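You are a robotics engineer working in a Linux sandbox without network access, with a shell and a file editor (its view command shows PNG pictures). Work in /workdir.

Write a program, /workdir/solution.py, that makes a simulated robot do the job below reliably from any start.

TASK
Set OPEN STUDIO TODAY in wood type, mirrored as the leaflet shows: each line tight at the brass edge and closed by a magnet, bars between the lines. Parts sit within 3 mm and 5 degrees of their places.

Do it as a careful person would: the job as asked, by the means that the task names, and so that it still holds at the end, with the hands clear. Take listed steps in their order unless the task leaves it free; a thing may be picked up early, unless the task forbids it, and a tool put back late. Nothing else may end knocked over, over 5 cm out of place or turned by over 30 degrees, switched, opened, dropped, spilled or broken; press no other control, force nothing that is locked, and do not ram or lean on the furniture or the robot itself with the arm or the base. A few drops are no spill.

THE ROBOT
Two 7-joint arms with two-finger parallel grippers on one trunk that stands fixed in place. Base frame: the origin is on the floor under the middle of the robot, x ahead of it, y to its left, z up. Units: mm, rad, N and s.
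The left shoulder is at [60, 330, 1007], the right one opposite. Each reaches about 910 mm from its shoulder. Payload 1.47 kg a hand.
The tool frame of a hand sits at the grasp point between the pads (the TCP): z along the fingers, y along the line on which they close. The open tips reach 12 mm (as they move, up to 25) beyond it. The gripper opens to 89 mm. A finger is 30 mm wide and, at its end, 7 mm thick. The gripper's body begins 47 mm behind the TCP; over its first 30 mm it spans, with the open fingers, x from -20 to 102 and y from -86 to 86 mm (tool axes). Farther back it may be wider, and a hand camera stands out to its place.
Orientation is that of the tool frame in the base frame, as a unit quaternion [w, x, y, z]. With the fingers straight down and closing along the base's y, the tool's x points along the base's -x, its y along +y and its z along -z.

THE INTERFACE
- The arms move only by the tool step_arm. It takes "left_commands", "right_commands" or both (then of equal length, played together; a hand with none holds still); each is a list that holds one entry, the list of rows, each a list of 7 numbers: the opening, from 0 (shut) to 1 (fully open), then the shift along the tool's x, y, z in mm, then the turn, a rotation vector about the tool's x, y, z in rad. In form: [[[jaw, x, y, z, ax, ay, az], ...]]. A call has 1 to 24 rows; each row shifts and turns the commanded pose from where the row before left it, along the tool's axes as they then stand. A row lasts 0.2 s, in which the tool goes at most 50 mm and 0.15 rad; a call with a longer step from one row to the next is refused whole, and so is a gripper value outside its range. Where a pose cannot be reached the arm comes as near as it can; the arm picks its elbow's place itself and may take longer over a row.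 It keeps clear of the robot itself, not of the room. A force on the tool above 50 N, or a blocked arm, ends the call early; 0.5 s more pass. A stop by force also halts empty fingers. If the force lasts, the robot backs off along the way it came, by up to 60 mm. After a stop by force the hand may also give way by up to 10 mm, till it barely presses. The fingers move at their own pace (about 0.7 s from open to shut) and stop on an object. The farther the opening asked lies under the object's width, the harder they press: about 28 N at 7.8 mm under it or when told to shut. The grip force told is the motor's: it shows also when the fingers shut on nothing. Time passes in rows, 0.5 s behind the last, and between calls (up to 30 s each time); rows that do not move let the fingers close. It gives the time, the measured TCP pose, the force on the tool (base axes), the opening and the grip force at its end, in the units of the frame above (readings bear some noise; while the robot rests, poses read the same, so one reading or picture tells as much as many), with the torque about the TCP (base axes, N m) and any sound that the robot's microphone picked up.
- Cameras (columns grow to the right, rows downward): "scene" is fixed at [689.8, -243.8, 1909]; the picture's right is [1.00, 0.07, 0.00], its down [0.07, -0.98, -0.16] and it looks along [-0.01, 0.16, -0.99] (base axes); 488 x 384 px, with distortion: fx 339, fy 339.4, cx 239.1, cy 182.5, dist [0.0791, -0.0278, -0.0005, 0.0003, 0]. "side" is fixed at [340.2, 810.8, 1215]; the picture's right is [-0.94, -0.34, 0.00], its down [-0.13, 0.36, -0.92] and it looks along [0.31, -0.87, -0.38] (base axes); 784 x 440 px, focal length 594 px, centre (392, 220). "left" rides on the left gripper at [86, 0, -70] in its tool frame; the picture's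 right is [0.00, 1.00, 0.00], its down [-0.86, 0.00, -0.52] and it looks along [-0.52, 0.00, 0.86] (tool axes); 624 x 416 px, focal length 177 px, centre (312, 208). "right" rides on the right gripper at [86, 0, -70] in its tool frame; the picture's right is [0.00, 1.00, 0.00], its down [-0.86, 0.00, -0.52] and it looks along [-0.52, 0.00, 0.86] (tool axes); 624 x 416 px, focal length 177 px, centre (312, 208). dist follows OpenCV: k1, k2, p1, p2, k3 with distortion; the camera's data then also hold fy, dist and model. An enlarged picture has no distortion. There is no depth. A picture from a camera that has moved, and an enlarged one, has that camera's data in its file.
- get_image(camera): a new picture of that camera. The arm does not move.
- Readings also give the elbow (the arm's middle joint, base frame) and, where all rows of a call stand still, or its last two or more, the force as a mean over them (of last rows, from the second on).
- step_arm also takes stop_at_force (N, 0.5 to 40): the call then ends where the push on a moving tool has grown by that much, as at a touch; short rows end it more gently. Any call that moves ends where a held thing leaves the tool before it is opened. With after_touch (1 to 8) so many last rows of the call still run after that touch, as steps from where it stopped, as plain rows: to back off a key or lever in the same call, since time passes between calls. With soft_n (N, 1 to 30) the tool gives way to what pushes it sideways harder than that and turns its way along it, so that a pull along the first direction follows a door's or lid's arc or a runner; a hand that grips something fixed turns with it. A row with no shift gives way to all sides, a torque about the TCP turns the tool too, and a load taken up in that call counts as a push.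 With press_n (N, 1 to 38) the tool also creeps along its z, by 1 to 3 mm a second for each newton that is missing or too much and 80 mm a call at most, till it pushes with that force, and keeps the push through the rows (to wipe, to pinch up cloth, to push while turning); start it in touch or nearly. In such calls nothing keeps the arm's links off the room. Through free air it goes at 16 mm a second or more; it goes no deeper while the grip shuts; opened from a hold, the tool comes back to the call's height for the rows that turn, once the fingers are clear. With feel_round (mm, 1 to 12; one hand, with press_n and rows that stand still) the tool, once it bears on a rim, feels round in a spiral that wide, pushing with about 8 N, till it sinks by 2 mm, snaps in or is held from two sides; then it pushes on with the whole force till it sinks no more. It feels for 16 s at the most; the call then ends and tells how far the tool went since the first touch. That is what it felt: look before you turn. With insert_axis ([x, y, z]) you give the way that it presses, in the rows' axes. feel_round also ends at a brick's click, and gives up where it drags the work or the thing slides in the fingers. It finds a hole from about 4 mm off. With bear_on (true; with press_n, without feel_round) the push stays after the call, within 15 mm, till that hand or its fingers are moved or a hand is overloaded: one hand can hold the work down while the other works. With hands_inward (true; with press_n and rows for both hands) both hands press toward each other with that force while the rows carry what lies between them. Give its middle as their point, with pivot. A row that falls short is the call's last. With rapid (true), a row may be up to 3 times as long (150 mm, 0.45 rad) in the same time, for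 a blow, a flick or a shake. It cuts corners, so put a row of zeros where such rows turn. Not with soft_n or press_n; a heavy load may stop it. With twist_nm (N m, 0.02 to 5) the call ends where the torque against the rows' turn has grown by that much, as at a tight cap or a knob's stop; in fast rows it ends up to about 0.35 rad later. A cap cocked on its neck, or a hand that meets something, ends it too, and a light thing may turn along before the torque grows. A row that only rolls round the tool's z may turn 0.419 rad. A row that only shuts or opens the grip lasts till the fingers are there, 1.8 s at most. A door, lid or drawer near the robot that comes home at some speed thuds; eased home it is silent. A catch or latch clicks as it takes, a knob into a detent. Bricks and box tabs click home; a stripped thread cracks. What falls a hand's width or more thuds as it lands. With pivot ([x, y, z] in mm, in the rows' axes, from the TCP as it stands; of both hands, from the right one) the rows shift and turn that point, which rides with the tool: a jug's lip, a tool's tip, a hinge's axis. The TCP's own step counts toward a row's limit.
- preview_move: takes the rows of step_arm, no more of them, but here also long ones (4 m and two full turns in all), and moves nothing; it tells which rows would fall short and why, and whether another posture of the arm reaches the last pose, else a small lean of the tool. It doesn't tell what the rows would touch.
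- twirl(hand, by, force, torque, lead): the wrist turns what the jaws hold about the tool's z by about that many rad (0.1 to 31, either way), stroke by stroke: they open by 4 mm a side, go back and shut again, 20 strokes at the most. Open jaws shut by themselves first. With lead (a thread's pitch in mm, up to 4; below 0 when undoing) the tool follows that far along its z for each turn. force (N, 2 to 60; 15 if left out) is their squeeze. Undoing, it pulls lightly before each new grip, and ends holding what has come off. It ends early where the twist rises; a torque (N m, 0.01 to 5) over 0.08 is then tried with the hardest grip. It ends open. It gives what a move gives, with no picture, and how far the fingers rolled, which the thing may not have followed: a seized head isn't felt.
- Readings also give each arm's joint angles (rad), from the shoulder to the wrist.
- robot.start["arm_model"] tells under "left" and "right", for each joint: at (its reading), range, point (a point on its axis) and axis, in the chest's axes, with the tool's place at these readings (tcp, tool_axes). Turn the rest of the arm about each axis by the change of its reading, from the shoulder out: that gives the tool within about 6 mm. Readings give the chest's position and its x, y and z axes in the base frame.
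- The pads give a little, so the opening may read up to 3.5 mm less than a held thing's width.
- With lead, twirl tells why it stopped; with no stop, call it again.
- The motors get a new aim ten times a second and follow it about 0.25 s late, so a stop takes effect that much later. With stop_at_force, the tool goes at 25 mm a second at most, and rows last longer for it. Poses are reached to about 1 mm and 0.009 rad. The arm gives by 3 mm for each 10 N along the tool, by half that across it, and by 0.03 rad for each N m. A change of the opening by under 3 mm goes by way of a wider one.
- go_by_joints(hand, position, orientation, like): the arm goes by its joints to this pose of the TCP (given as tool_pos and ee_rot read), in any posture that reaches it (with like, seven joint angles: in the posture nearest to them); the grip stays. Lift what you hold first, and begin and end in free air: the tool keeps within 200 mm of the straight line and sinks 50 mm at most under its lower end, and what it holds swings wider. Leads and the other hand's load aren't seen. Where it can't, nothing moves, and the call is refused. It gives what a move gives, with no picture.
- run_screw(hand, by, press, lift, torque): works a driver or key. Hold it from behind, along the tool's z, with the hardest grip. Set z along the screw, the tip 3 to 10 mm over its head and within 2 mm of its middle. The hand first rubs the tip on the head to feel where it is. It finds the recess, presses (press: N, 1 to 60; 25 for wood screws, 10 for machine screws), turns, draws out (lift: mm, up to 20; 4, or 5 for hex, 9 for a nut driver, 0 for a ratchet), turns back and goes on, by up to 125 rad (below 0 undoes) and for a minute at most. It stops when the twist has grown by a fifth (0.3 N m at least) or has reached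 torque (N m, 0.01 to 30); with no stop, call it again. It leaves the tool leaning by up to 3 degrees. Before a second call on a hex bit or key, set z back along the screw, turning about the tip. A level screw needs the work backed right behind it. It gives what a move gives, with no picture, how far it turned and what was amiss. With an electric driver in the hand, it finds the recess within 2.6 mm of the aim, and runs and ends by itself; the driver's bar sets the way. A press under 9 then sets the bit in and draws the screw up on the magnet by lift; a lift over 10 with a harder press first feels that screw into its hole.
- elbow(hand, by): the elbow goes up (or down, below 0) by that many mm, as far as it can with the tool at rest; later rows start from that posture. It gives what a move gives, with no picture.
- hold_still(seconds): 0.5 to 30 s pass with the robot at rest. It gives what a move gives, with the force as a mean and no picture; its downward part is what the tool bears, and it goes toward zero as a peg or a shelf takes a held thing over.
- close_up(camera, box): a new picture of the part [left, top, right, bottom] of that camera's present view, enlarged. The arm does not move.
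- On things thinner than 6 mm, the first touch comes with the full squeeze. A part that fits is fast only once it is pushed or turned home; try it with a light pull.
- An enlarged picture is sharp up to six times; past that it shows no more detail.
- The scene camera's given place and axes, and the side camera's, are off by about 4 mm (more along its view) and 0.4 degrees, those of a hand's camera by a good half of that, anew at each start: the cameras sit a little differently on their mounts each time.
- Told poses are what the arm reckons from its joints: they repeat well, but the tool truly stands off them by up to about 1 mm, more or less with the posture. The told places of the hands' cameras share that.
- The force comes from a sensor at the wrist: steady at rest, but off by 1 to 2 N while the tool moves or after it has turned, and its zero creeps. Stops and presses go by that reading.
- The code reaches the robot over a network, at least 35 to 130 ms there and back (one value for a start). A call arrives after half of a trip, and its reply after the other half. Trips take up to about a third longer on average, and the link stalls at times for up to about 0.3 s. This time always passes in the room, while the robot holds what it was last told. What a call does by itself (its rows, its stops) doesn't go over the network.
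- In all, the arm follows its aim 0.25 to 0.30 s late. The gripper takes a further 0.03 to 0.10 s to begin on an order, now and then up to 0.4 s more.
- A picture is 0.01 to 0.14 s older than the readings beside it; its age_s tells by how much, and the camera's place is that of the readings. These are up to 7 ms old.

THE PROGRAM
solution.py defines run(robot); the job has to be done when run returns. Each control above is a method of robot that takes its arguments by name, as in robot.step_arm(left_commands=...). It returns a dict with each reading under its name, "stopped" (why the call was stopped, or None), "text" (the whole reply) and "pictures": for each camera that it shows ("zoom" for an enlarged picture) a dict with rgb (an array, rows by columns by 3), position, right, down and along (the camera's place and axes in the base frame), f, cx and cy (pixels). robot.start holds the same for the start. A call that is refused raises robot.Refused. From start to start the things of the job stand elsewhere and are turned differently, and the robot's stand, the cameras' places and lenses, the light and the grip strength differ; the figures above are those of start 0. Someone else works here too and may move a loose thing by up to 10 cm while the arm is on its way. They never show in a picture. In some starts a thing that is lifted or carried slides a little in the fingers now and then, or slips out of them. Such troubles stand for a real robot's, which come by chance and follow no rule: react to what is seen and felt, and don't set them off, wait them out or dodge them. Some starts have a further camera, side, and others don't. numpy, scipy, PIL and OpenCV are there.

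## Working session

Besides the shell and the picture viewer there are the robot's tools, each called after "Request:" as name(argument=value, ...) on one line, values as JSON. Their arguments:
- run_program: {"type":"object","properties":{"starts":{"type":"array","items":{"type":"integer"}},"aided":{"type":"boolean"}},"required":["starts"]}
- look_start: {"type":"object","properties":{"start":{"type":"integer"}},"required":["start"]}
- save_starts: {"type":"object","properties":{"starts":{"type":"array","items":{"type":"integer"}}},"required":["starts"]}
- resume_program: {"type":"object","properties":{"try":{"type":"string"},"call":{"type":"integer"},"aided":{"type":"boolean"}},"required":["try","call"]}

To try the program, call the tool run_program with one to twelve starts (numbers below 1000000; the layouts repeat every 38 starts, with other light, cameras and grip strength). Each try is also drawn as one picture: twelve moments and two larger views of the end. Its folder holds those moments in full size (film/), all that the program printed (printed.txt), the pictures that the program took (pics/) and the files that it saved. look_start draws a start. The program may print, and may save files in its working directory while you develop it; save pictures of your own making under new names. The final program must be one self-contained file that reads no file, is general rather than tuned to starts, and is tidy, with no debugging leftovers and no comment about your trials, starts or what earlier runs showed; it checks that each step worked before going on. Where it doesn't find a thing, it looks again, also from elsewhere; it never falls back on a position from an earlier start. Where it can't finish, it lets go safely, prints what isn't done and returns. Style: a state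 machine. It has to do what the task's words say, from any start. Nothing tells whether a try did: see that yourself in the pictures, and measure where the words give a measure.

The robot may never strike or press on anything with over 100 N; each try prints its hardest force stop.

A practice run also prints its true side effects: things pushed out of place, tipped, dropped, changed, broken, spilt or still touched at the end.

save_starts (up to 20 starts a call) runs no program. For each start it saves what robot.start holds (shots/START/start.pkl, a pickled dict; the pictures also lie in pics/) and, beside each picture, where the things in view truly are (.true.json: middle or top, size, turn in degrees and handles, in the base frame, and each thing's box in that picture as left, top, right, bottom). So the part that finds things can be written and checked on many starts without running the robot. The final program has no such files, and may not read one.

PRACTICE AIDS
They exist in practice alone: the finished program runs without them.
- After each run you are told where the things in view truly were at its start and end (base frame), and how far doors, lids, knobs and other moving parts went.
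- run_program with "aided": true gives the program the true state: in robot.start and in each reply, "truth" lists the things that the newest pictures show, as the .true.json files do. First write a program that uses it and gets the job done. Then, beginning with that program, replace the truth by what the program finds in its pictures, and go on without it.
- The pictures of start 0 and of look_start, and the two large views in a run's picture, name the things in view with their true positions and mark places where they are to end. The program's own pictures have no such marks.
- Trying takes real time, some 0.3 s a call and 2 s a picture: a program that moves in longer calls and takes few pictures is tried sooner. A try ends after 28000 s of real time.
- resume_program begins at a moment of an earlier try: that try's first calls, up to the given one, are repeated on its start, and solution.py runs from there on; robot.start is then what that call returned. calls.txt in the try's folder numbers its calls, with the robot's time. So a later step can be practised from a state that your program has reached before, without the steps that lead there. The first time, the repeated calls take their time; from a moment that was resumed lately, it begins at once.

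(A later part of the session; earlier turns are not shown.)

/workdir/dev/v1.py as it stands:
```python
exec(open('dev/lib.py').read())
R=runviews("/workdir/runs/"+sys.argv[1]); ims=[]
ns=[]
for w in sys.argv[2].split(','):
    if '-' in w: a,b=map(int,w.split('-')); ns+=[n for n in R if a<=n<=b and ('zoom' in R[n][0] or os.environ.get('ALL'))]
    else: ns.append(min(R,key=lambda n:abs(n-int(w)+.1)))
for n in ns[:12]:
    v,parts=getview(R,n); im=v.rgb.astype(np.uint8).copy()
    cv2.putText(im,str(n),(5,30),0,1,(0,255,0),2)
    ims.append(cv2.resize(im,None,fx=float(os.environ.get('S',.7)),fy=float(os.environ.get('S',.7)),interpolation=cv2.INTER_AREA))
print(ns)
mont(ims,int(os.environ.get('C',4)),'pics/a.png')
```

View /workdir/pics/b.png

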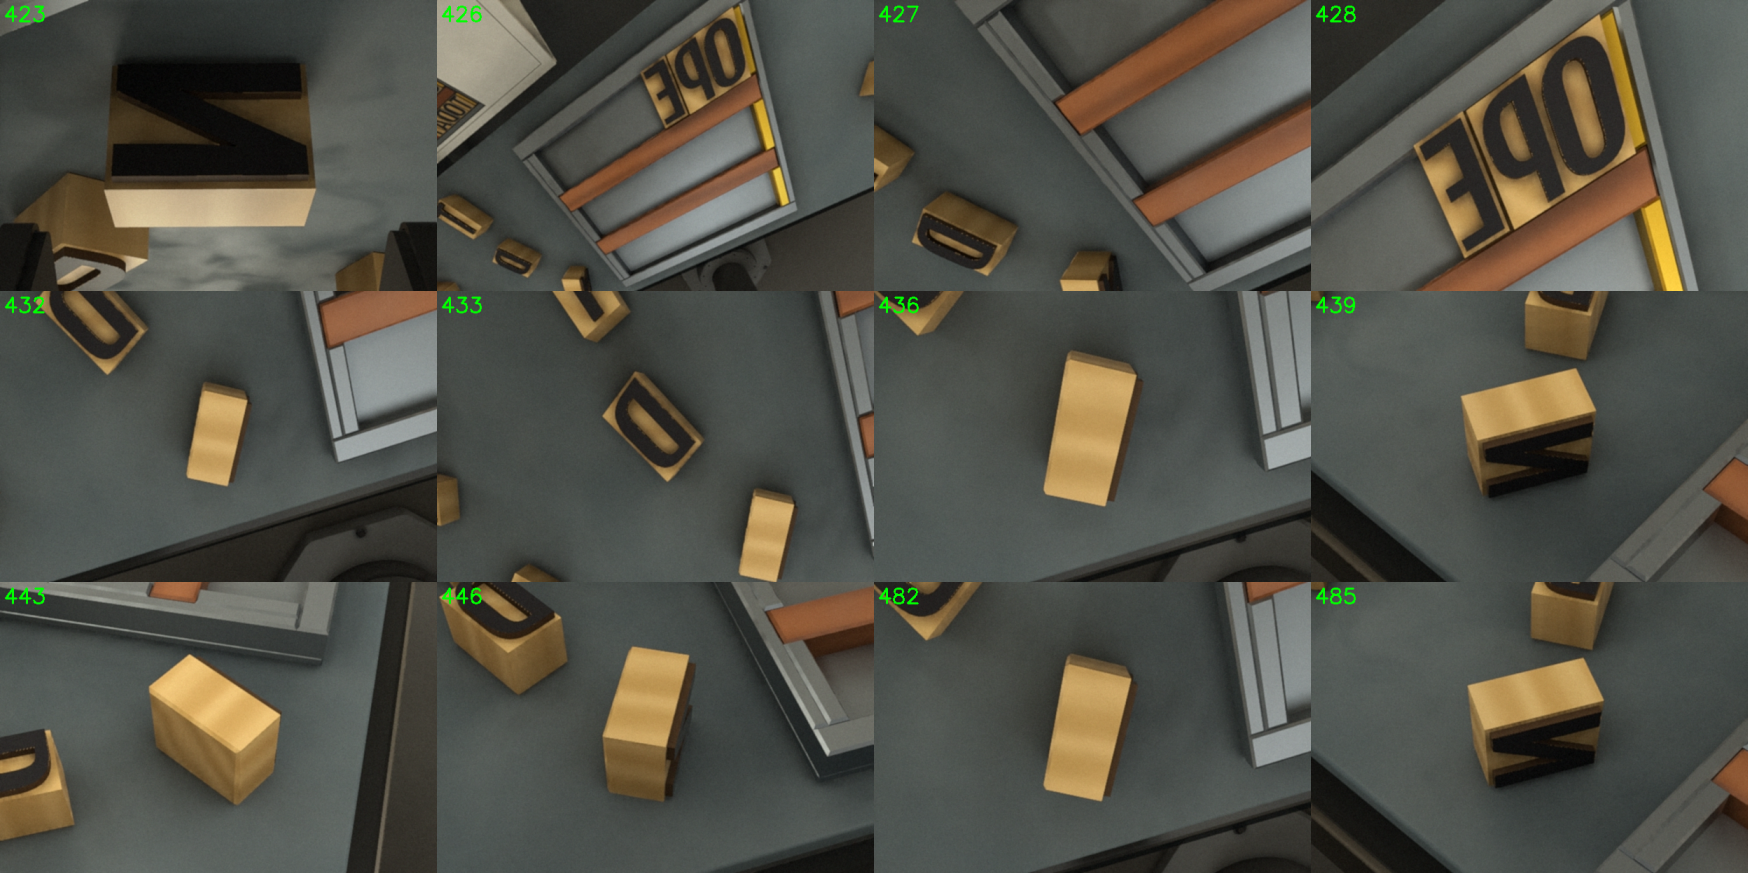

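View /workdir/pics/a.png

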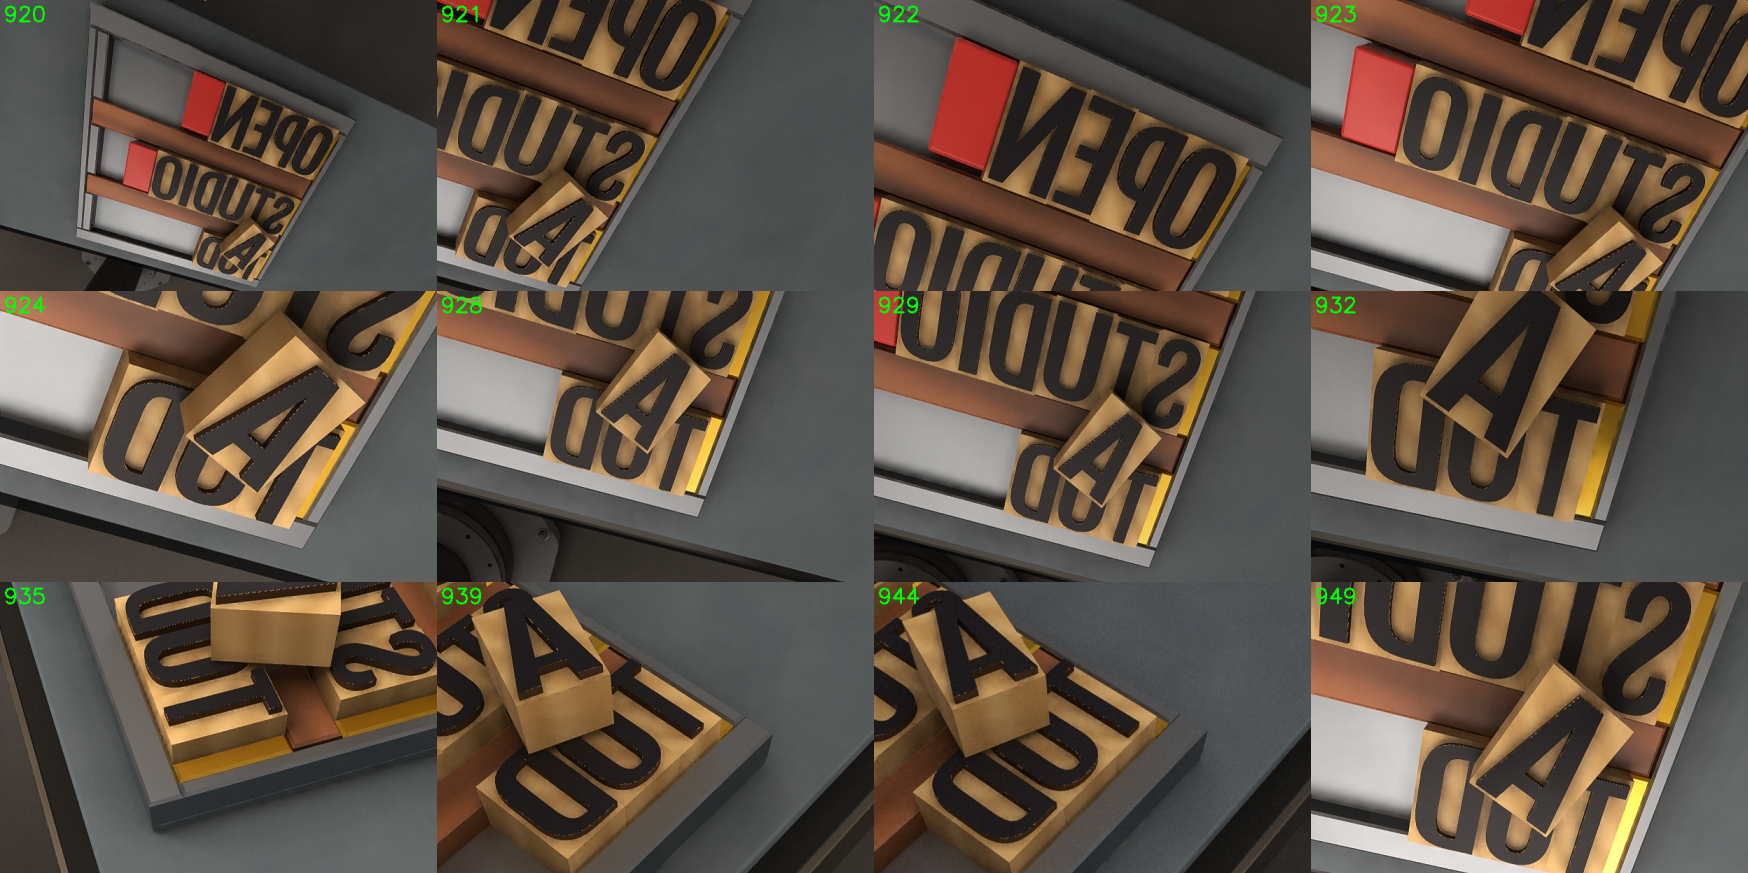

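```bash
cd /workdir && cat dev/t2.py; grep -h "leaflet\|press" runs/018_start{12,29,33}/log.txt | cut -c1-170; python dev/v1.py 018_start12 734,735,742 ; cp pics/a.png pics/b.png; python dev/v1.py 018_start33 910,911,912; python - <<'E'
import cv2,numpy as np
a,b=cv2.imread('/workdir/pics/a.png'),cv2.imread('/workdir/pics/b.png'); cv2.imwrite('/workdir/pics/a.png',np.vstack([b,a]))
E
```

```text
exec(open('dev/lib.py').read())
import json,time,types
from env import centre
log=print
class R: pass
for s in list(range(0,38)):
    st=pickle.load(open(f'shots/{s}/start.pkl','rb')); r=R(); r.start=st
    C=Compositor(r); c=centre(s)
    th={}
    for cam in ('scene','side','left','right'):
        f=f'shots/{s}/pics/000_{cam}.true.json'
        if os.path.exists(f):
            for t in json.load(open(f))['things']: th[(t['name'],tuple(t['centre']))]=t
    c=np.array([round((c[0]-27)/50)*50+27,round((c[1]+5)/50)*50-5,762.])
    for a in C.arms: a.adopt(pose(p=c))
    C.leaflet=[(np.eye(4),(118+b,26,-12),(130+b,454,-12+min(1.5*(b+10),260))) for b in range(0,200,10)]
    for t in th.values():
        n=t['name']; k=BAR if 'bar' in n else MAGNET if 'magnet' in n else LETTERS[n.split()[1].upper()]
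        if t['tilt']>3: continue
        p=np.array(t['centre'])-c; p[2]=ground(p)+k.high[2]
        C.parts.append(Part(k,pose(turn(Z,t['yaw']+(90 if k is BAR else 0)),p),1))
    out=[]; t0=time.time()
    for slot in C.slots:
        cand=[p for p in C.loose_parts() if p.kind is slot.kind]
        if not cand:
            C.parts.append(Part(slot.kind,slot.T,1)); continue
        pl=[(C.planner_for(p).to_slot(p,C.entries(slot)),p) for p in cand]
        pl=[x for x in pl if x[0]]
        if not pl: out.append(slot.kind.name+':NONE'); cand[0].T=slot.T; continue
        tr,p=min(pl,key=lambda x:x[0].cost)
        lean=round(np.degrees(np.arccos(min(1,-(p.T@tr.grip.tool)[2,2]))))
        out.append(f"{slot.kind.name[:3]}{tr.arm.side[0]}{lean or ''}{'' if in_chase(tr.goal[:3,3]) else '*'}")
        p.T=slot.T
    print(s,c[:2],' '.join(out),round(time.time()-t0,1),'start z',st['left_tool_pos'][2],st['right_tool_pos'][2])
9   39 press [624.2  46.  764.1] 0.74 691
43  128 leaflet ((np.float64(120.0), np.float64(32.0), -12.0), (np.float64(132.0), np.float64(492.0), 3.0))
10   48 press [ 617.6 -103.5  759.3] 0.48 754
10   48 press [ 677.9 -103.5  760.1] 0.81 496
46  146 leaflet ((np.float64(120.0), np.float64(32.0), -12.0), (np.float64(132.0), np.float64(492.0), 3.0))
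9   47 press [ 622.3 -156.7  763.4] 0.44 740
9   47 press [ 679.  -157.1  762.2] 0.63 477
45  144 leaflet ((np.float64(120.0), np.float64(32.0), -12.0), (np.float64(132.0), np.float64(490.0), 3.0))
[733, 736, 742]
[911, 911, 912]
```

View /workdir/pics/a.png

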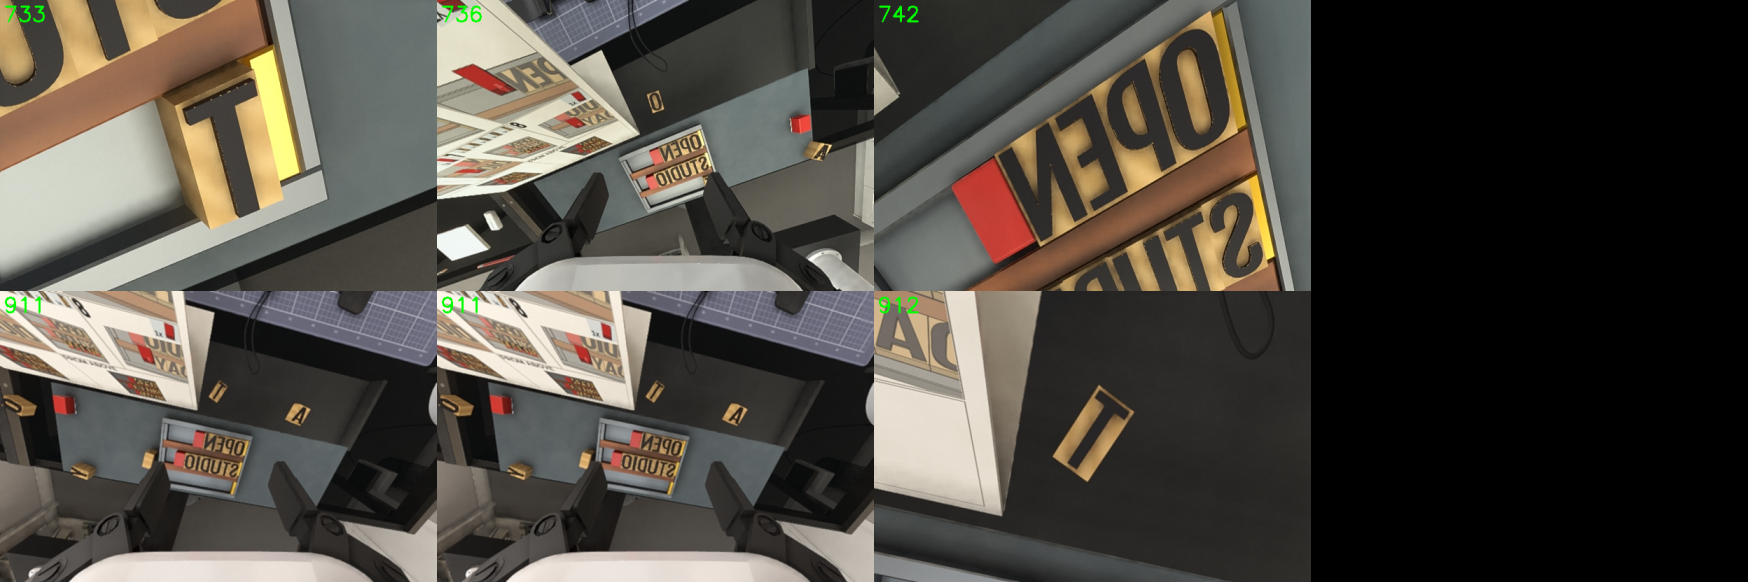

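```bash
cd /workdir && wc -l src/*.py && cat src/10_head.py src/20_geometry.py src/60_arm.py
```

```text
   38 src/10_head.py
   44 src/15_type.py
   85 src/20_geometry.py
  192 src/30_views.py
  159 src/40_press.py
   92 src/45_parts.py
  245 src/50_finding.py
  223 src/60_arm.py
  266 src/70_planning.py
  656 src/80_job.py
 2000 total
"""Sets OPEN STUDIO TODAY in wood type, in the order that the leaflet shows.

Lengths are in mm. The press's frame has its origin in the middle of the chase's floor, its x toward
the first line and its y away from the brass edge. A part's frame has its origin in the part's middle,
its z toward the face and its y toward the head of the letter, or along a bar or magnet.
"""
from collections import Counter, namedtuple
from functools import lru_cache
from itertools import islice, product

import cv2
import numpy as np
from scipy.spatial.transform import Rotation

LINES = ("OPEN", "STUDIO", "TODAY")

# The press: a chase with a channel for each line, on a steel bed that lies on the desk.
WORK_HEIGHT = 762.0
BED_Z, DESK_Z = -4.0, -12.0
BED_HALF = (112.0, 355.0)
WALL_HEIGHT, CHAMFER = 12.0, 1.0
CHASE_INNER, CHASE_OUTER = (78.75, 100.0), (90.75, 106.0)
BRASS_Y = -92.0
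PITCH = 58.5
TEETH = ((-78.75, -38.5), (-20.0, 20.0), (38.5, 78.75))
LEAFLET_SLOPE, LEAFLET_HEIGHT = 1.5, 260.0

# The hands.
FULL_OPENING = 89.0
PAD_HALF_WIDTH, PAD_THICKNESS = 15.0, 7.0
TIP_REACH = ((0, 22, 33, 44, 55, 67, 78, 89), (24.3, 24.8, 24.4, 23.4, 21.7, 19.1, 16.0, 12.1))
CAMERA_IN_TOOL = np.array([[0.0, -0.8562, -0.5166, 86.0],
                           [1.0, 0.0, 0.0, 0.0],
                           [0.0, -0.5166, 0.8562, -70.0],
                           [0.0, 0.0, 0.0, 1.0]])
SHOULDERS = {"left": np.array([60.0, 330.0, 1007.0]), "right": np.array([60.0, -330.0, 1007.0])}
ARM_SPAN, WRIST_BACK, WRIST_ASIDE = 649.0, 247.0, 76.0
ELBOW_OUT, ELBOW_UP = (-2.4, 0.85, 2.3, 2.27, -0.6, 1.55, 1.3), (-0.5, -0.45, 0.0, 2.3, 0.0, 1.3, 0.7)


# --------------------------------------------------------------------------- geometry

X, Y, Z = np.eye(3)


def rotation(vector):
    return cv2.Rodrigues(np.asarray(vector, float))[0]


def rotation_vector(matrix):
    return Rotation.from_matrix(matrix).as_rotvec()


def turn(axis, degrees):
    return rotation(axis * np.radians(degrees))


def pose(R=np.eye(3), p=(0, 0, 0)):
    T = np.eye(4)
    T[:3, :3], T[:3, 3] = R, p
    return T


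def inverse(T):
    return pose(T[:3, :3].T, -T[:3, :3].T @ T[:3, 3])


def apply(T, points):
    return np.asarray(points, float) @ T[:3, :3].T + T[:3, 3]


def twist(x):
    """The pose of a shift x[:3] and a rotation vector x[3:6]."""
    return pose(rotation(x[3:6]), x[:3])


def shifted(T, shift):
    return pose(T[:3, :3], T[:3, 3] + shift)


def heading(vector):
    return np.degrees(np.arctan2(vector[1], vector[0]))


def wrapped(degrees):
    return (degrees + 180) % 360 - 180


def degrees_between(A, B):
    return np.degrees(np.arccos(np.clip((np.sum(A[:3, :3] * B[:3, :3]) - 1) / 2, -1, 1)))


def distance(A, B):
    return np.linalg.norm(A[:3, 3] - B[:3, 3])


def differ(A, B):
    return distance(A, B) > 0.01 or degrees_between(A, B) > 0.01


def corners(low, high):
    return np.array(list(product(*zip(low, high))), float)


def along(a, b, spacing):
    """Evenly spread points on the segment from a to b, its ends left out."""
    a, b = np.asarray(a, float), np.asarray(b, float)
    n = max(1, round(np.linalg.norm(b - a) / spacing))
    return a + (b - a) * ((np.arange(n) + 0.5) / n)[:, None]


def hidden(eye, points, boxes):
    """Which points lie behind one of the boxes, each given as (pose, low corner, high corner)."""
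    result = np.zeros(len(points), bool)
    for T, low, high in boxes:
        back = inverse(T)
        start = apply(back, points)
        ray = apply(back, eye) - start
        ray[np.abs(ray) < 1e-9] = 1e-9
        t0, t1 = (np.asarray(low) - start) / ray, (np.asarray(high) - start) / ray
        enter, leave = np.minimum(t0, t1).max(1), np.maximum(t0, t1).min(1)
        result |= (enter < leave) & (enter < 1) & (leave * np.linalg.norm(ray, axis=1) > 0.6)
    return result


# --------------------------------------------------------------------------- the arms

def tip_reach(opening):
    """How far the finger tips reach beyond the TCP."""
    return float(np.interp(opening, *TIP_REACH))


SEEN_HAND_BOXES = 7


def hand_boxes(opening):
    """The hand as boxes (low corner, high corner) in the tool's frame; its camera sees the first few."""
    inner, tip = opening / 2, tip_reach(opening)
    sided = [((-PAD_HALF_WIDTH, inner, tip - 46), (PAD_HALF_WIDTH, inner + PAD_THICKNESS, tip)),
             ((-8, inner, tip - 50), (8, inner + 15, tip - 3)),
             ((-15, inner, -60), (15, max(inner + 32, 60), tip - 48))]
    boxes = sided + [((lo[0], -hi[1], lo[2]), (hi[0], -lo[1], hi[2])) for lo, hi in sided]
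    return boxes + [((-21, -62, -100), (21, 62, -46)), ((-15, -86, -90), (15, 86, -52)),
                    ((-38, -62, -150), (38, 62, -95)), ((20, -22, -110), (104, 22, -47)),
                    ((-48, -48, -290), (48, 48, -150))]


def tool_down(yaw, lean=0.0):
    """Fingers down and the camera toward `yaw`; a positive lean swings the tips toward the camera's side."""
    return turn(Z, yaw) @ turn(X, 180) @ turn(Y, lean)


class Arm:
    """One arm: its commanded pose, its newest readings and its camera, in the press's frame once that is known."""

    def __init__(self, robot, side):
        self.robot, self.side = robot, side
        self.base = np.eye(4)
        self.lens = Lens()
        self.jaw = 1.0
        self.read(robot.start)
        self.aim = self.tool

    def adopt(self, T):
        """Reckons all poses in the frame T from now on."""
        self.base, self.aim, self.tool = (inverse(T) @ old for old in (self.base, self.aim, self.tool))

    @property
    def shoulder(self):
        return apply(self.base, SHOULDERS[self.side])

    @property
    def rest_pose(self):
        outward = np.sign(SHOULDERS[self.side][1])
        return self.base @ pose(tool_down(70 * outward), SHOULDERS[self.side] + [290, 170 * outward, 30])

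    @property
    def resting(self):
        return distance(self.tool, self.rest_pose) < 40

    def read(self, reply):
        w, x, y, z = reply[self.side + "_ee_rot"]
        self.tool = self.base @ pose(Rotation.from_quat([x, y, z, w]).as_matrix(), reply[self.side + "_tool_pos"])
        self.force = self.base[:3, :3] @ reply[self.side + "_ft_force"]
        self.opening = float(reply[self.side + "_grip_width"])
        self.joints = reply[self.side + "_joint angles"]
        self.stopped, self.fell_short = reply["stopped"], "out of reach" in reply["text"]
        open("steps.txt", "a").write("%d %s %s %s %s %s | %s\n" % (CALLS[0], self.side, (inverse(self.base) @ self.tool)[:3, 3].round(1), self.joints, self.force.round(1), self.opening, " / ".join(l for l in reply["text"].splitlines() if not l.startswith(("left_", "right_", "chest", "time")))))  # DBG

    def slack(self, T):
        """How much farther (mm) the arm could stretch at the tool pose T."""
        v = T[:3, 3] - WRIST_BACK * T[:3, 2] - self.shoulder
        axial = v @ T[:3, 2]
        return ARM_SPAN - np.hypot(np.sqrt(max(v @ v - axial ** 2, 0)) - WRIST_ASIDE, axial)

    def strain(self, T):
        """How awkward the tool pose T is for the arm: 0 if it is easy, infinite if it is out of reach."""
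        wrist = apply(inverse(self.base), T[:3, 3] - WRIST_BACK * T[:3, 2])
        spare = np.array([self.slack(T) - 6, np.hypot(*(wrist - SHOULDERS[self.side])[:2]) - 195,
                          wrist[0] - 170, 166 - abs(self.roll(T))])
        across = max(0.0, -wrist[1] * np.sign(SHOULDERS[self.side][1])) / max(wrist[0], 1.0)
        return np.inf if spare.min() < 0 else np.maximum(1 - spare / 25, 0).sum() + 4 * across ** 2

    def roll(self, T):
        """The camera's side against the way out from the shoulder; the wrist's stops lie near 180."""
        return wrapped(self._split(T)[1] - self._bearing(T))

    def _bearing(self, T):
        return heading(T[:3, 3] - WRIST_BACK * T[:3, 2] - self.shoulder)

    @staticmethod
    def _split(T):
        """The tool's orientation as a swing (a level rotation vector) after a yaw with the fingers down."""
        axis = np.cross(-Z, T[:3, 2])
        sine = np.linalg.norm(axis)
        swing = axis * (np.arctan2(sine, -T[2, 2]) / sine if sine > 1e-9 else 1.0)
        return swing, heading(rotation(-swing) @ T[:3, 0])

    def path(self, A, B, step, turn_step=0.125):
        """Poses from A to B on a straight line, rolling the way that avoids the wrist's stops."""
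        (swing_a, yaw_a), (swing_b, yaw_b) = self._split(A), self._split(B)
        change = wrapped(yaw_b - yaw_a)
        if abs(change) > 12:
            roll_a = self.roll(A) if degrees_between(A, self.aim) > 1 else self._wrist_roll()
            wanted = self.roll(B) - roll_a + wrapped(self._bearing(B) - self._bearing(A))
            change += 360 * round((wanted - change) / 360)
        angle = np.hypot(np.radians(change), np.linalg.norm(swing_b - swing_a))
        n = int(max(1, np.ceil(distance(A, B) / step), np.ceil(angle / turn_step)))
        return [pose(rotation(swing_a + t * (swing_b - swing_a)) @ tool_down(yaw_a + t * change),
                     A[:3, 3] + t * (B[:3, 3] - A[:3, 3])) for t in np.arange(1, n + 1) / n]

    def _wrist_roll(self):
        """The present roll, counted on past 180 where the last joint has gone that way."""
        roll = self.roll(self.aim)
        by_joint = np.degrees(self.joints[6]) * (1 if self.side == "left" else -1)
        return roll + 360 * round((by_joint - roll) / 360)

    def _commands(self, poses):
        steps = [inverse(a) @ b for a, b in zip(poses, poses[1:])]
        rows = [[self.jaw, *step[:3, 3].tolist(), *rotation_vector(step[:3, :3]).tolist()] for step in steps]
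        return {self.side + "_commands": [rows]}

    def can_follow(self, *stops):
        """Whether the arm, as it stands, would get through all the stops."""
        poses = [self.aim]
        for stop in stops:
            if differ(poses[-1], stop):
                poses += self.path(poses[-1], stop, 500, 0.9)
        try:
            text = self.robot.preview_move(**self._commands(poses[:25]))["text"] if poses[1:] else ""
        except self.robot.Refused:
            log("  preview refused")  # DBG
            return False
        log("  preview", text[:230], self.joints) if "fall short" in text else 0  # DBG
        return "fall short" not in text

    def play(self, poses, **guard):
        """Runs through the poses; False if the arm was stopped or fell short."""
        for i in range(0, len(poses), 24):
            chunk = [self.aim] + poses[i:i + 24]
            self.read(self.robot.step_arm(**self._commands(chunk), **guard))
            self.aim = chunk[-1]
            if self.stopped or self.fell_short or distance(self.aim, self.tool) > 25:
                log("  halt:", self.stopped, (self.tool - self.aim)[:3, 3].round(1), round(degrees_between(self.aim, self.tool), 1), self.joints, round(self.slack(self.aim)), round(self.roll(self.aim))) if "stop_at_force" not in guard or "as was asked" not in str(self.stopped) else 0  # DBG
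                self.aim = self._stopping_place(chunk)
                return False
        return True

    def _stopping_place(self, chunk):
        """The commanded pose after a stop: on the rows' line, as far along as the tool got."""
        best = self.tool
        if self.stopped and "line" in self.stopped:
            gap = np.inf
            for a, b in zip(chunk, chunk[1:]):
                way = b[:3, 3] - a[:3, 3]
                t = np.clip((self.tool[:3, 3] - a[:3, 3]) @ way / max(way @ way, 1e-9), 0, 1)
                swing = rotation(t * rotation_vector(a[:3, :3].T @ b[:3, :3]))
                place = pose(a[:3, :3] @ swing, a[:3, 3] + t * way)
                if distance(place, self.tool) < gap:
                    best, gap = place, distance(place, self.tool)
        return best

    def move(self, *stops, step=40.0, rest=2, trim=0.8, **guard):
        """Goes through the stops in turn, with a row's pause between them, then rests for some rows."""
        poses, here = [], self.aim
        for stop in stops:
            if differ(here, stop):
                poses += self.path(here, stop, step) + [stop]
                here = stop
        arrived = self.play(poses[:-1] + [here] * rest, **guard)
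        if arrived and rest:
            self.trim(trim)
        return arrived

    def trim(self, share):
        """Takes a share of the gap to the free-standing tool as an error of the reckoned aim; later moves make up for it."""
        if np.linalg.norm(self.force) < 3:
            gap = inverse(self.aim) @ self.tool
            self.aim = self.aim @ pose(rotation(0.7 * share * rotation_vector(gap[:3, :3])), share * gap[:3, 3])

    def swing_to_rest(self, posture):
        """Goes to the rest pose by the joints, into the posture nearest to the given one; False if that is refused."""
        rest = inverse(self.base) @ self.rest_pose
        x, y, z, w = Rotation.from_matrix(rest[:3, :3]).as_quat().tolist()
        try:
            self.read(self.robot.go_by_joints(hand=self.side, position=rest[:3, 3].tolist(), orientation=[w, x, y, z],
                                              like=list(posture)))
        except self.robot.Refused:
            log("  swing refused", self.side, self.joints)  # DBG
            return False
        self.aim = self.tool
        log("  swung", self.side, self.joints)  # DBG
        return self.resting

    def feel(self, T, force, step=2.0):
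        """Creeps toward T; True if something was touched on the way."""
        return not self.move(T, step=step, rest=0, stop_at_force=force)

    def open_on_the_way(self, opening):
        self.jaw = float(np.clip(opening / FULL_OPENING, 0, 1))

    def set_opening(self, opening):
        self.open_on_the_way(opening)
        self.play([self.aim] * 3)

    def wide_view(self):
        return View(self.robot.get_image(camera=self.side)["pictures"][self.side], self)

    def view_of(self, points, margin=10.0):
        """A close-up that shows the points, with a margin in mm round them."""
        seen = apply(inverse(self.tool @ CAMERA_IN_TOOL @ self.lens.offset), np.atleast_2d(points))
        depth = np.maximum(seen[:, 2:], 20.0)
        u, border = seen[:, :2] / depth * self.f + self.size / 2, margin * self.f / depth
        low, high = np.maximum((u - border).min(0), 0), np.minimum((u + border).max(0), self.size)
        half = self.size / 2 * np.clip(((high - low) / self.size).max(), 1 / 6, 1)
        middle = np.clip((low + high) / 2, half, self.size - half)
        box = [int(round(v)) for v in (*(middle - half), *(middle + half))]
        return View(self.robot.close_up(camera=self.side, box=box)["pictures"]["zoom"], self)

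    @property
    def f(self):
        return self.robot.start["pictures"][self.side]["f"]

    @property
    def size(self):
        return np.array(self.robot.start["pictures"][self.side]["rgb"].shape[1::-1], float)
```

```bash
cd /workdir && cat src/70_planning.py
```

```text
# --------------------------------------------------------------------------- planning

class Slot:
    """The place of one part in the chase; line is None for a bar."""

    def __init__(self, kind, x, y, line):
        self.kind, self.line = kind, line
        self.T = pose(turn(Z, 0 if line is None else -90), (x, y, kind.high[2]))
        self.poses = [self.T, self.T @ pose(turn(Z, 180))] if kind.reversible else [self.T]

    def offset(self, part):
        return part.place - self.T[:3, 3]

    def holds(self, part):
        """Whether the part sits here. A letter may still stand off the brass: the magnet pushes it tight."""
        dx, dy, dz = self.offset(part)
        loose = 12.0 if self.kind.outlines else 2.4
        return (part.kind is self.kind and abs(dx) < 2.3 and -2.5 < dy < loose and abs(dz) < 1.8
                and min(degrees_between(part.T, T) for T in self.poses) < (1.2 if self.line is None else 3.5))

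    def __str__(self):
        return "a bar" if self.line is None else "the {} of {}".format(self.kind.name, LINES[self.line])


def leaflet_order():
    """The slots in the order of the leaflet: the bars, then each line from the brass on, closed by its magnet."""
    slots = [Slot(BAR, x, 0.0, None) for x in (PITCH / 2, -PITCH / 2)]
    for line, word in enumerate(LINES):
        y = BRASS_Y
        for kind in [LETTERS[letter] for letter in word] + [MAGNET]:
            slots.append(Slot(kind, PITCH * (1 - line), y + kind.high[0] - UNDERSIZE / 2, line))
            y += kind.size[0] - UNDERSIZE
    return slots


def channel_of(kind, T):
    """The line in whose channel a letter or magnet at T stands, or None."""
    line = round(1 - T[0, 3] / PITCH)
    inside = 0 <= line < len(LINES) and abs(T[0, 3] - PITCH * (1 - line)) < 4 and abs(T[1, 3]) < -BRASS_Y
    square = T[2, 2] > 0.99 and abs(T[0, 1]) > 0.97
    return line if inside and square and kind is not BAR and T[2, 3] < kind.high[2] + 8 else None


@lru_cache(None)
def hand_points(opening):
    """Points on the hand's edges; all but the fingers are taken as a little larger than they are."""
    points = []
    for low, high in hand_boxes(opening):
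        swell, spacing = (0, 4) if high[2] > 0 else (4, 12)
        outline = BoxOutline(np.subtract(low, swell), np.add(high, swell), spacing)
        points += [outline.points, outline.corners]
    return np.vstack(points)


class Terrain:
    """How high things stand on and round the press, in cells of 1 mm."""

    CORNER, SHAPE = np.array([-260, -700]), np.array([760, 1400])

    def __init__(self, boxes):
        heights = np.full(self.SHAPE, DESK_Z, np.float32)
        bed = (np.eye(4), (-BED_HALF[0], -BED_HALF[1], DESK_Z), (*BED_HALF, BED_Z))
        floor = (np.eye(4), (-CHASE_OUTER[0], -CHASE_OUTER[1], BED_Z), (*CHASE_OUTER, 0))
        solids = [apply(T, corners(low, high)) for T, low, high in [bed, floor] + chase_boxes() + boxes]
        for points in sorted(solids, key=lambda points: points[:, 2].max()):
            cells = np.round(points[:, :2] - self.CORNER).astype(np.int32)[:, ::-1].copy()
            cv2.fillConvexPoly(heights, cv2.convexHull(cells), float(points[:, 2].max()))
        self.widened = {0: heights}

    def headroom(self, points, margin):
        """How far the points stay above all that lies within a margin of them."""
        if margin not in self.widened:
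            disc = cv2.getStructuringElement(cv2.MORPH_ELLIPSE, (2 * margin + 1,) * 2)
            self.widened[margin] = cv2.dilate(self.widened[0], disc)
        i, j = np.clip(np.round(points[:, :2] - self.CORNER), 0, self.SHAPE - 1).astype(int).T
        return float((points[:, 2] - self.widened[margin][i, j]).min())

    def admits(self, T, opening, margin, headroom=0.7):
        return self.headroom(apply(T, hand_points(round(opening))), margin) >= headroom

    def free_spots(self, count):
        """Spots on the bed with room round them, the roomiest and nearest to the chase first."""
        room = cv2.distanceTransform(np.uint8(self.widened[0] <= BED_Z), cv2.DIST_L2, 5)
        grid = np.array(list(product(range(-80, 81, 10), range(-320, 321, 10))))
        room = room[tuple((grid - self.CORNER).T)]
        spots = []
        for k in np.argsort(np.abs(grid) @ [0.01, 0.03] - np.minimum(room, 46)):
            if room[k] > 30 and all(np.linalg.norm(grid[k] - spot) > 55 for spot in spots):
                spots.append(grid[k])
        return spots[:count]


Grip = namedtuple("Grip", "tool width cost")
Transfer = namedtuple("Transfer", "cost arm grip gap goal")
PAD = np.array(list(product(np.linspace(-PAD_HALF_WIDTH, PAD_HALF_WIDTH, 21), [0], np.linspace(-30, 0, 21))))
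GAPS = ((7.0, 3, 0.0), (4.0, 2, 1.0), (2.5, 1, 3.0))
RELEASE_GAP = 2.5
BACK_OFF = pose(p=(0, 0, -25))


def grip_on(kind, up, closing, lean, height, lead=None, next_up=None):
    """The tool's pose in the frame of a part that is held across `closing`, the tips `height` over its base.

    The fingers stay behind the face `lead`, which is to meet a neighbour, and clear of the ground
    when the part is put down with next_up on top.
    """
    side = np.cross(closing, -up)
    R = np.c_[side, closing, -up] @ turn(Y, lean)
    pad = PAD @ R.T
    tip = up * (height - kind.high @ np.abs(up) - (pad @ up).min())
    level = (pad + tip) @ up - kind.body_high @ np.abs(up)
    tip = tip - side * (pad[level < 0] @ side).mean()
    if lead is not None:
        tip = tip - lead * max(0.0, ((pad + tip)[level < 7] @ lead).max() + 2.0 - kind.high @ np.abs(lead))
    if next_up is not None:
        base = (corners(kind.low, kind.high) @ next_up).min()
        tip = tip + side / (side @ next_up) * max(0.0, base + 2.5 - ((pad + tip) @ next_up).min())
    width = float(kind.size @ np.abs(closing))
    return pose(R, tip - R[:, 2] * tip_reach(width - 2)), width


def grips(kind, start, goal):
    """The grips with which a part could be taken from the pose start to the pose goal."""
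    up, next_up = up_axis(start), goal[2, :3]
    top = (kind.body_high + kind.high) @ np.abs(up)
    leads = [-np.round(T[1, :3]) for T in (start, goal) if channel_of(kind, T) is not None]
    if len(leads) == 2 and leads[0] @ leads[1] < 0:
        return
    for closing in np.vstack([np.eye(3), -np.eye(3)]):
        if closing @ up or abs(closing @ next_up) > 0.1 or kind.size @ np.abs(closing) > 60:
            continue
        if up @ next_up < 0.9:
            toward = np.sign(np.cross(closing, -up) @ next_up)
            for lean in (20, 25, 30, 50, 55, 60):
                yield Grip(*grip_on(kind, up, closing, -toward * lean, 2.5, next_up=next_up), abs(lean - 40) / 10)
        elif leads:
            if not closing @ leads[0]:
                for lean, (depth, cost) in product(range(-30, 31, 5), ((9.0, 0.0), (6.8, 1.0))):
                    yield Grip(*grip_on(kind, up, closing, lean, top - depth, leads[0]), cost + (lean / 15) ** 2)
        else:
            for lean, (share, cost) in product(range(-50, 51, 10), ((0.25, 0.0), (0.6, 1.0), (0.75, 3.0))):
                yield Grip(*grip_on(kind, up, closing, lean, share * top), cost + (lean / 25) ** 2)


class Planner:
    """Finds the easiest way to take one part somewhere, directly or by way of a free spot on the bed."""

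    def __init__(self, arms, terrain, beside_lines, setbacks):
        self.arms, self.terrain, self.beside_lines, self.setbacks = arms, terrain, beside_lines, setbacks
        self._picks = {}

    def pick(self, kind, start, grip):
        """The widest gap between the fingers and the part that there is room for, and what it costs each arm."""
        tool = start @ grip.tool
        key = tool.round(2).tobytes()
        if key not in self._picks:
            strains = [max(arm.strain(T) for T in (tool, shifted(tool @ BACK_OFF, 30 * Z)))
                       + self.setbacks.cost(arm, tool) for arm in self.arms]
            terrain, gaps = ((self.terrain, GAPS) if channel_of(kind, start) is None
                             else (self.beside_lines, ((RELEASE_GAP, 0, 0.0),)))
            fitting = ((gap, cost + np.array(strains)) for gap, margin, cost in gaps if min(strains) < np.inf
                       and all(terrain.admits(T, grip.width + 2 * g, margin)
                               for T, g in ((tool, gap), (tool, 0), (tool @ BACK_OFF, gap))))
            self._picks[key] = next(fitting, (0.0, np.full(len(self.arms), np.inf)))
        return self._picks[key]

    def can_release(self, kind, goal, grip):
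        tool, opening = goal @ grip.tool, grip.width + 2 * RELEASE_GAP
        if in_chase(goal[:3, 3]):
            return self.beside_lines.admits(shifted(tool, 3 * Z), opening, 0)
        return self.terrain.admits(tool, opening + 3, 2) and self.terrain.headroom(apply(goal, kind.body.points), 4) > -1

    def direct(self, kind, start, goals):
        """The cheapest single transfer from the start to one of the goals, or None."""
        best = None
        for goal in goals:
            for grip in sorted(grips(kind, start, goal), key=lambda grip: grip.cost):
                if best and grip.cost >= best.cost:
                    break
                gap, costs = self.pick(kind, start, grip)
                tool = goal @ grip.tool
                for arm, cost in zip(self.arms, costs + grip.cost):
                    if cost < (best.cost if best else np.inf):
                        cost += max(arm.strain(tool), arm.strain(shifted(tool, 45 * Z)))
                        if cost < (best.cost if best else np.inf) and self.can_release(kind, goal, grip):
                            best = Transfer(cost, arm, grip, gap, goal)
        return best

    def resting_poses(self, kind, attitude):
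        """Poses on the free spots of the bed, in every direction."""
        for spot, yaw in product(self.terrain.free_spots(5), range(0, 360, 30)):
            R = turn(Z, yaw) @ attitude
            yield pose(R, (*spot, BED_Z + kind.high @ np.abs(R[2])))

    def aside(self, kind, start, then=None):
        """The cheapest transfer to a free spot, with the cost then(pose) of going on from there counted in."""
        best = None
        for goal in self.resting_poses(kind, levelled_at_zero(start)):
            first = self.direct(kind, start, [goal])
            if first and (best is None or first.cost + DETOUR < best.cost):
                second = then(goal) if then else first._replace(cost=0.0)
                if second and (best is None or first.cost + DETOUR + second.cost < best.cost):
                    best = first._replace(cost=first.cost + DETOUR + second.cost)
        return best

    def to_slot(self, part, goals):
        """The next transfer on an upright part's way to its slot, or None."""
        best = self.direct(part.kind, part.T, goals)
        if best and best.cost < DETOUR + 1:
            return best
        detour = self.aside(part.kind, part.T, lambda T: self.direct(part.kind, T, goals))
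        return cheapest([best, detour])

    def tip_up(self, kind, start):
        """A transfer that turns a fallen part by a quarter toward upright; the last degrees it falls by itself."""
        up = up_axis(start)
        next_up = Z if up[2] == 0 else X
        top = np.cos(np.radians(10)) * next_up + np.sin(np.radians(10)) * up
        axis = np.cross(up, next_up)
        return self.direct(kind, start, self.resting_poses(kind, np.array([axis, np.cross(top, axis), top])))

    def to_upright(self, part):
        """The next transfer on a fallen part's way to standing upright, or None."""
        return self.tip_up(part.kind, part.T) or self.aside(part.kind, part.T, lambda T: self.tip_up(part.kind, T))


DETOUR = 4.0


def levelled_at_zero(T):
    """The orientation in which a part rests on the same face as at T, squared to the press."""
    up = up_axis(T)
    ahead = np.roll(np.abs(up), 1)
    return np.array([ahead, np.cross(up, ahead), up])


def cheapest(transfers):
    return min(filter(None, transfers), key=lambda transfer: transfer.cost, default=None)


class Setbacks:
    """The tool poses at which something went wrong; they and their like are chosen less readily."""

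    def __init__(self):
        self.poses = []

    def add(self, arm, tool):
        self.poses.append((arm, tool))

    def cost(self, arm, tool):
        return 3.0 * sum(other is arm and distance(T, tool) < 25 and degrees_between(T, tool) < 25
                         for other, T in self.poses)


SIGHT = np.array([-0.2, 0.0, 0.98])


def lookouts(arm, terrain, spot, reach, leans=(0, 15, 30, 45, -15), rolls=(0, 45, -45, 90, -90, 135, -135)):
    """Tool poses from which the hand's camera has a spot in clear view, at the given reach."""
    for lean, roll in product(leans, rolls):
        R = tool_down(heading(spot - arm.shoulder) + roll, lean)
        T = pose(R, spot - R @ (CAMERA_IN_TOOL[:3, 3] + reach * SIGHT))
        if arm.strain(T) < 4 and terrain.admits(T, FULL_OPENING, 10, 15):
            yield T
```

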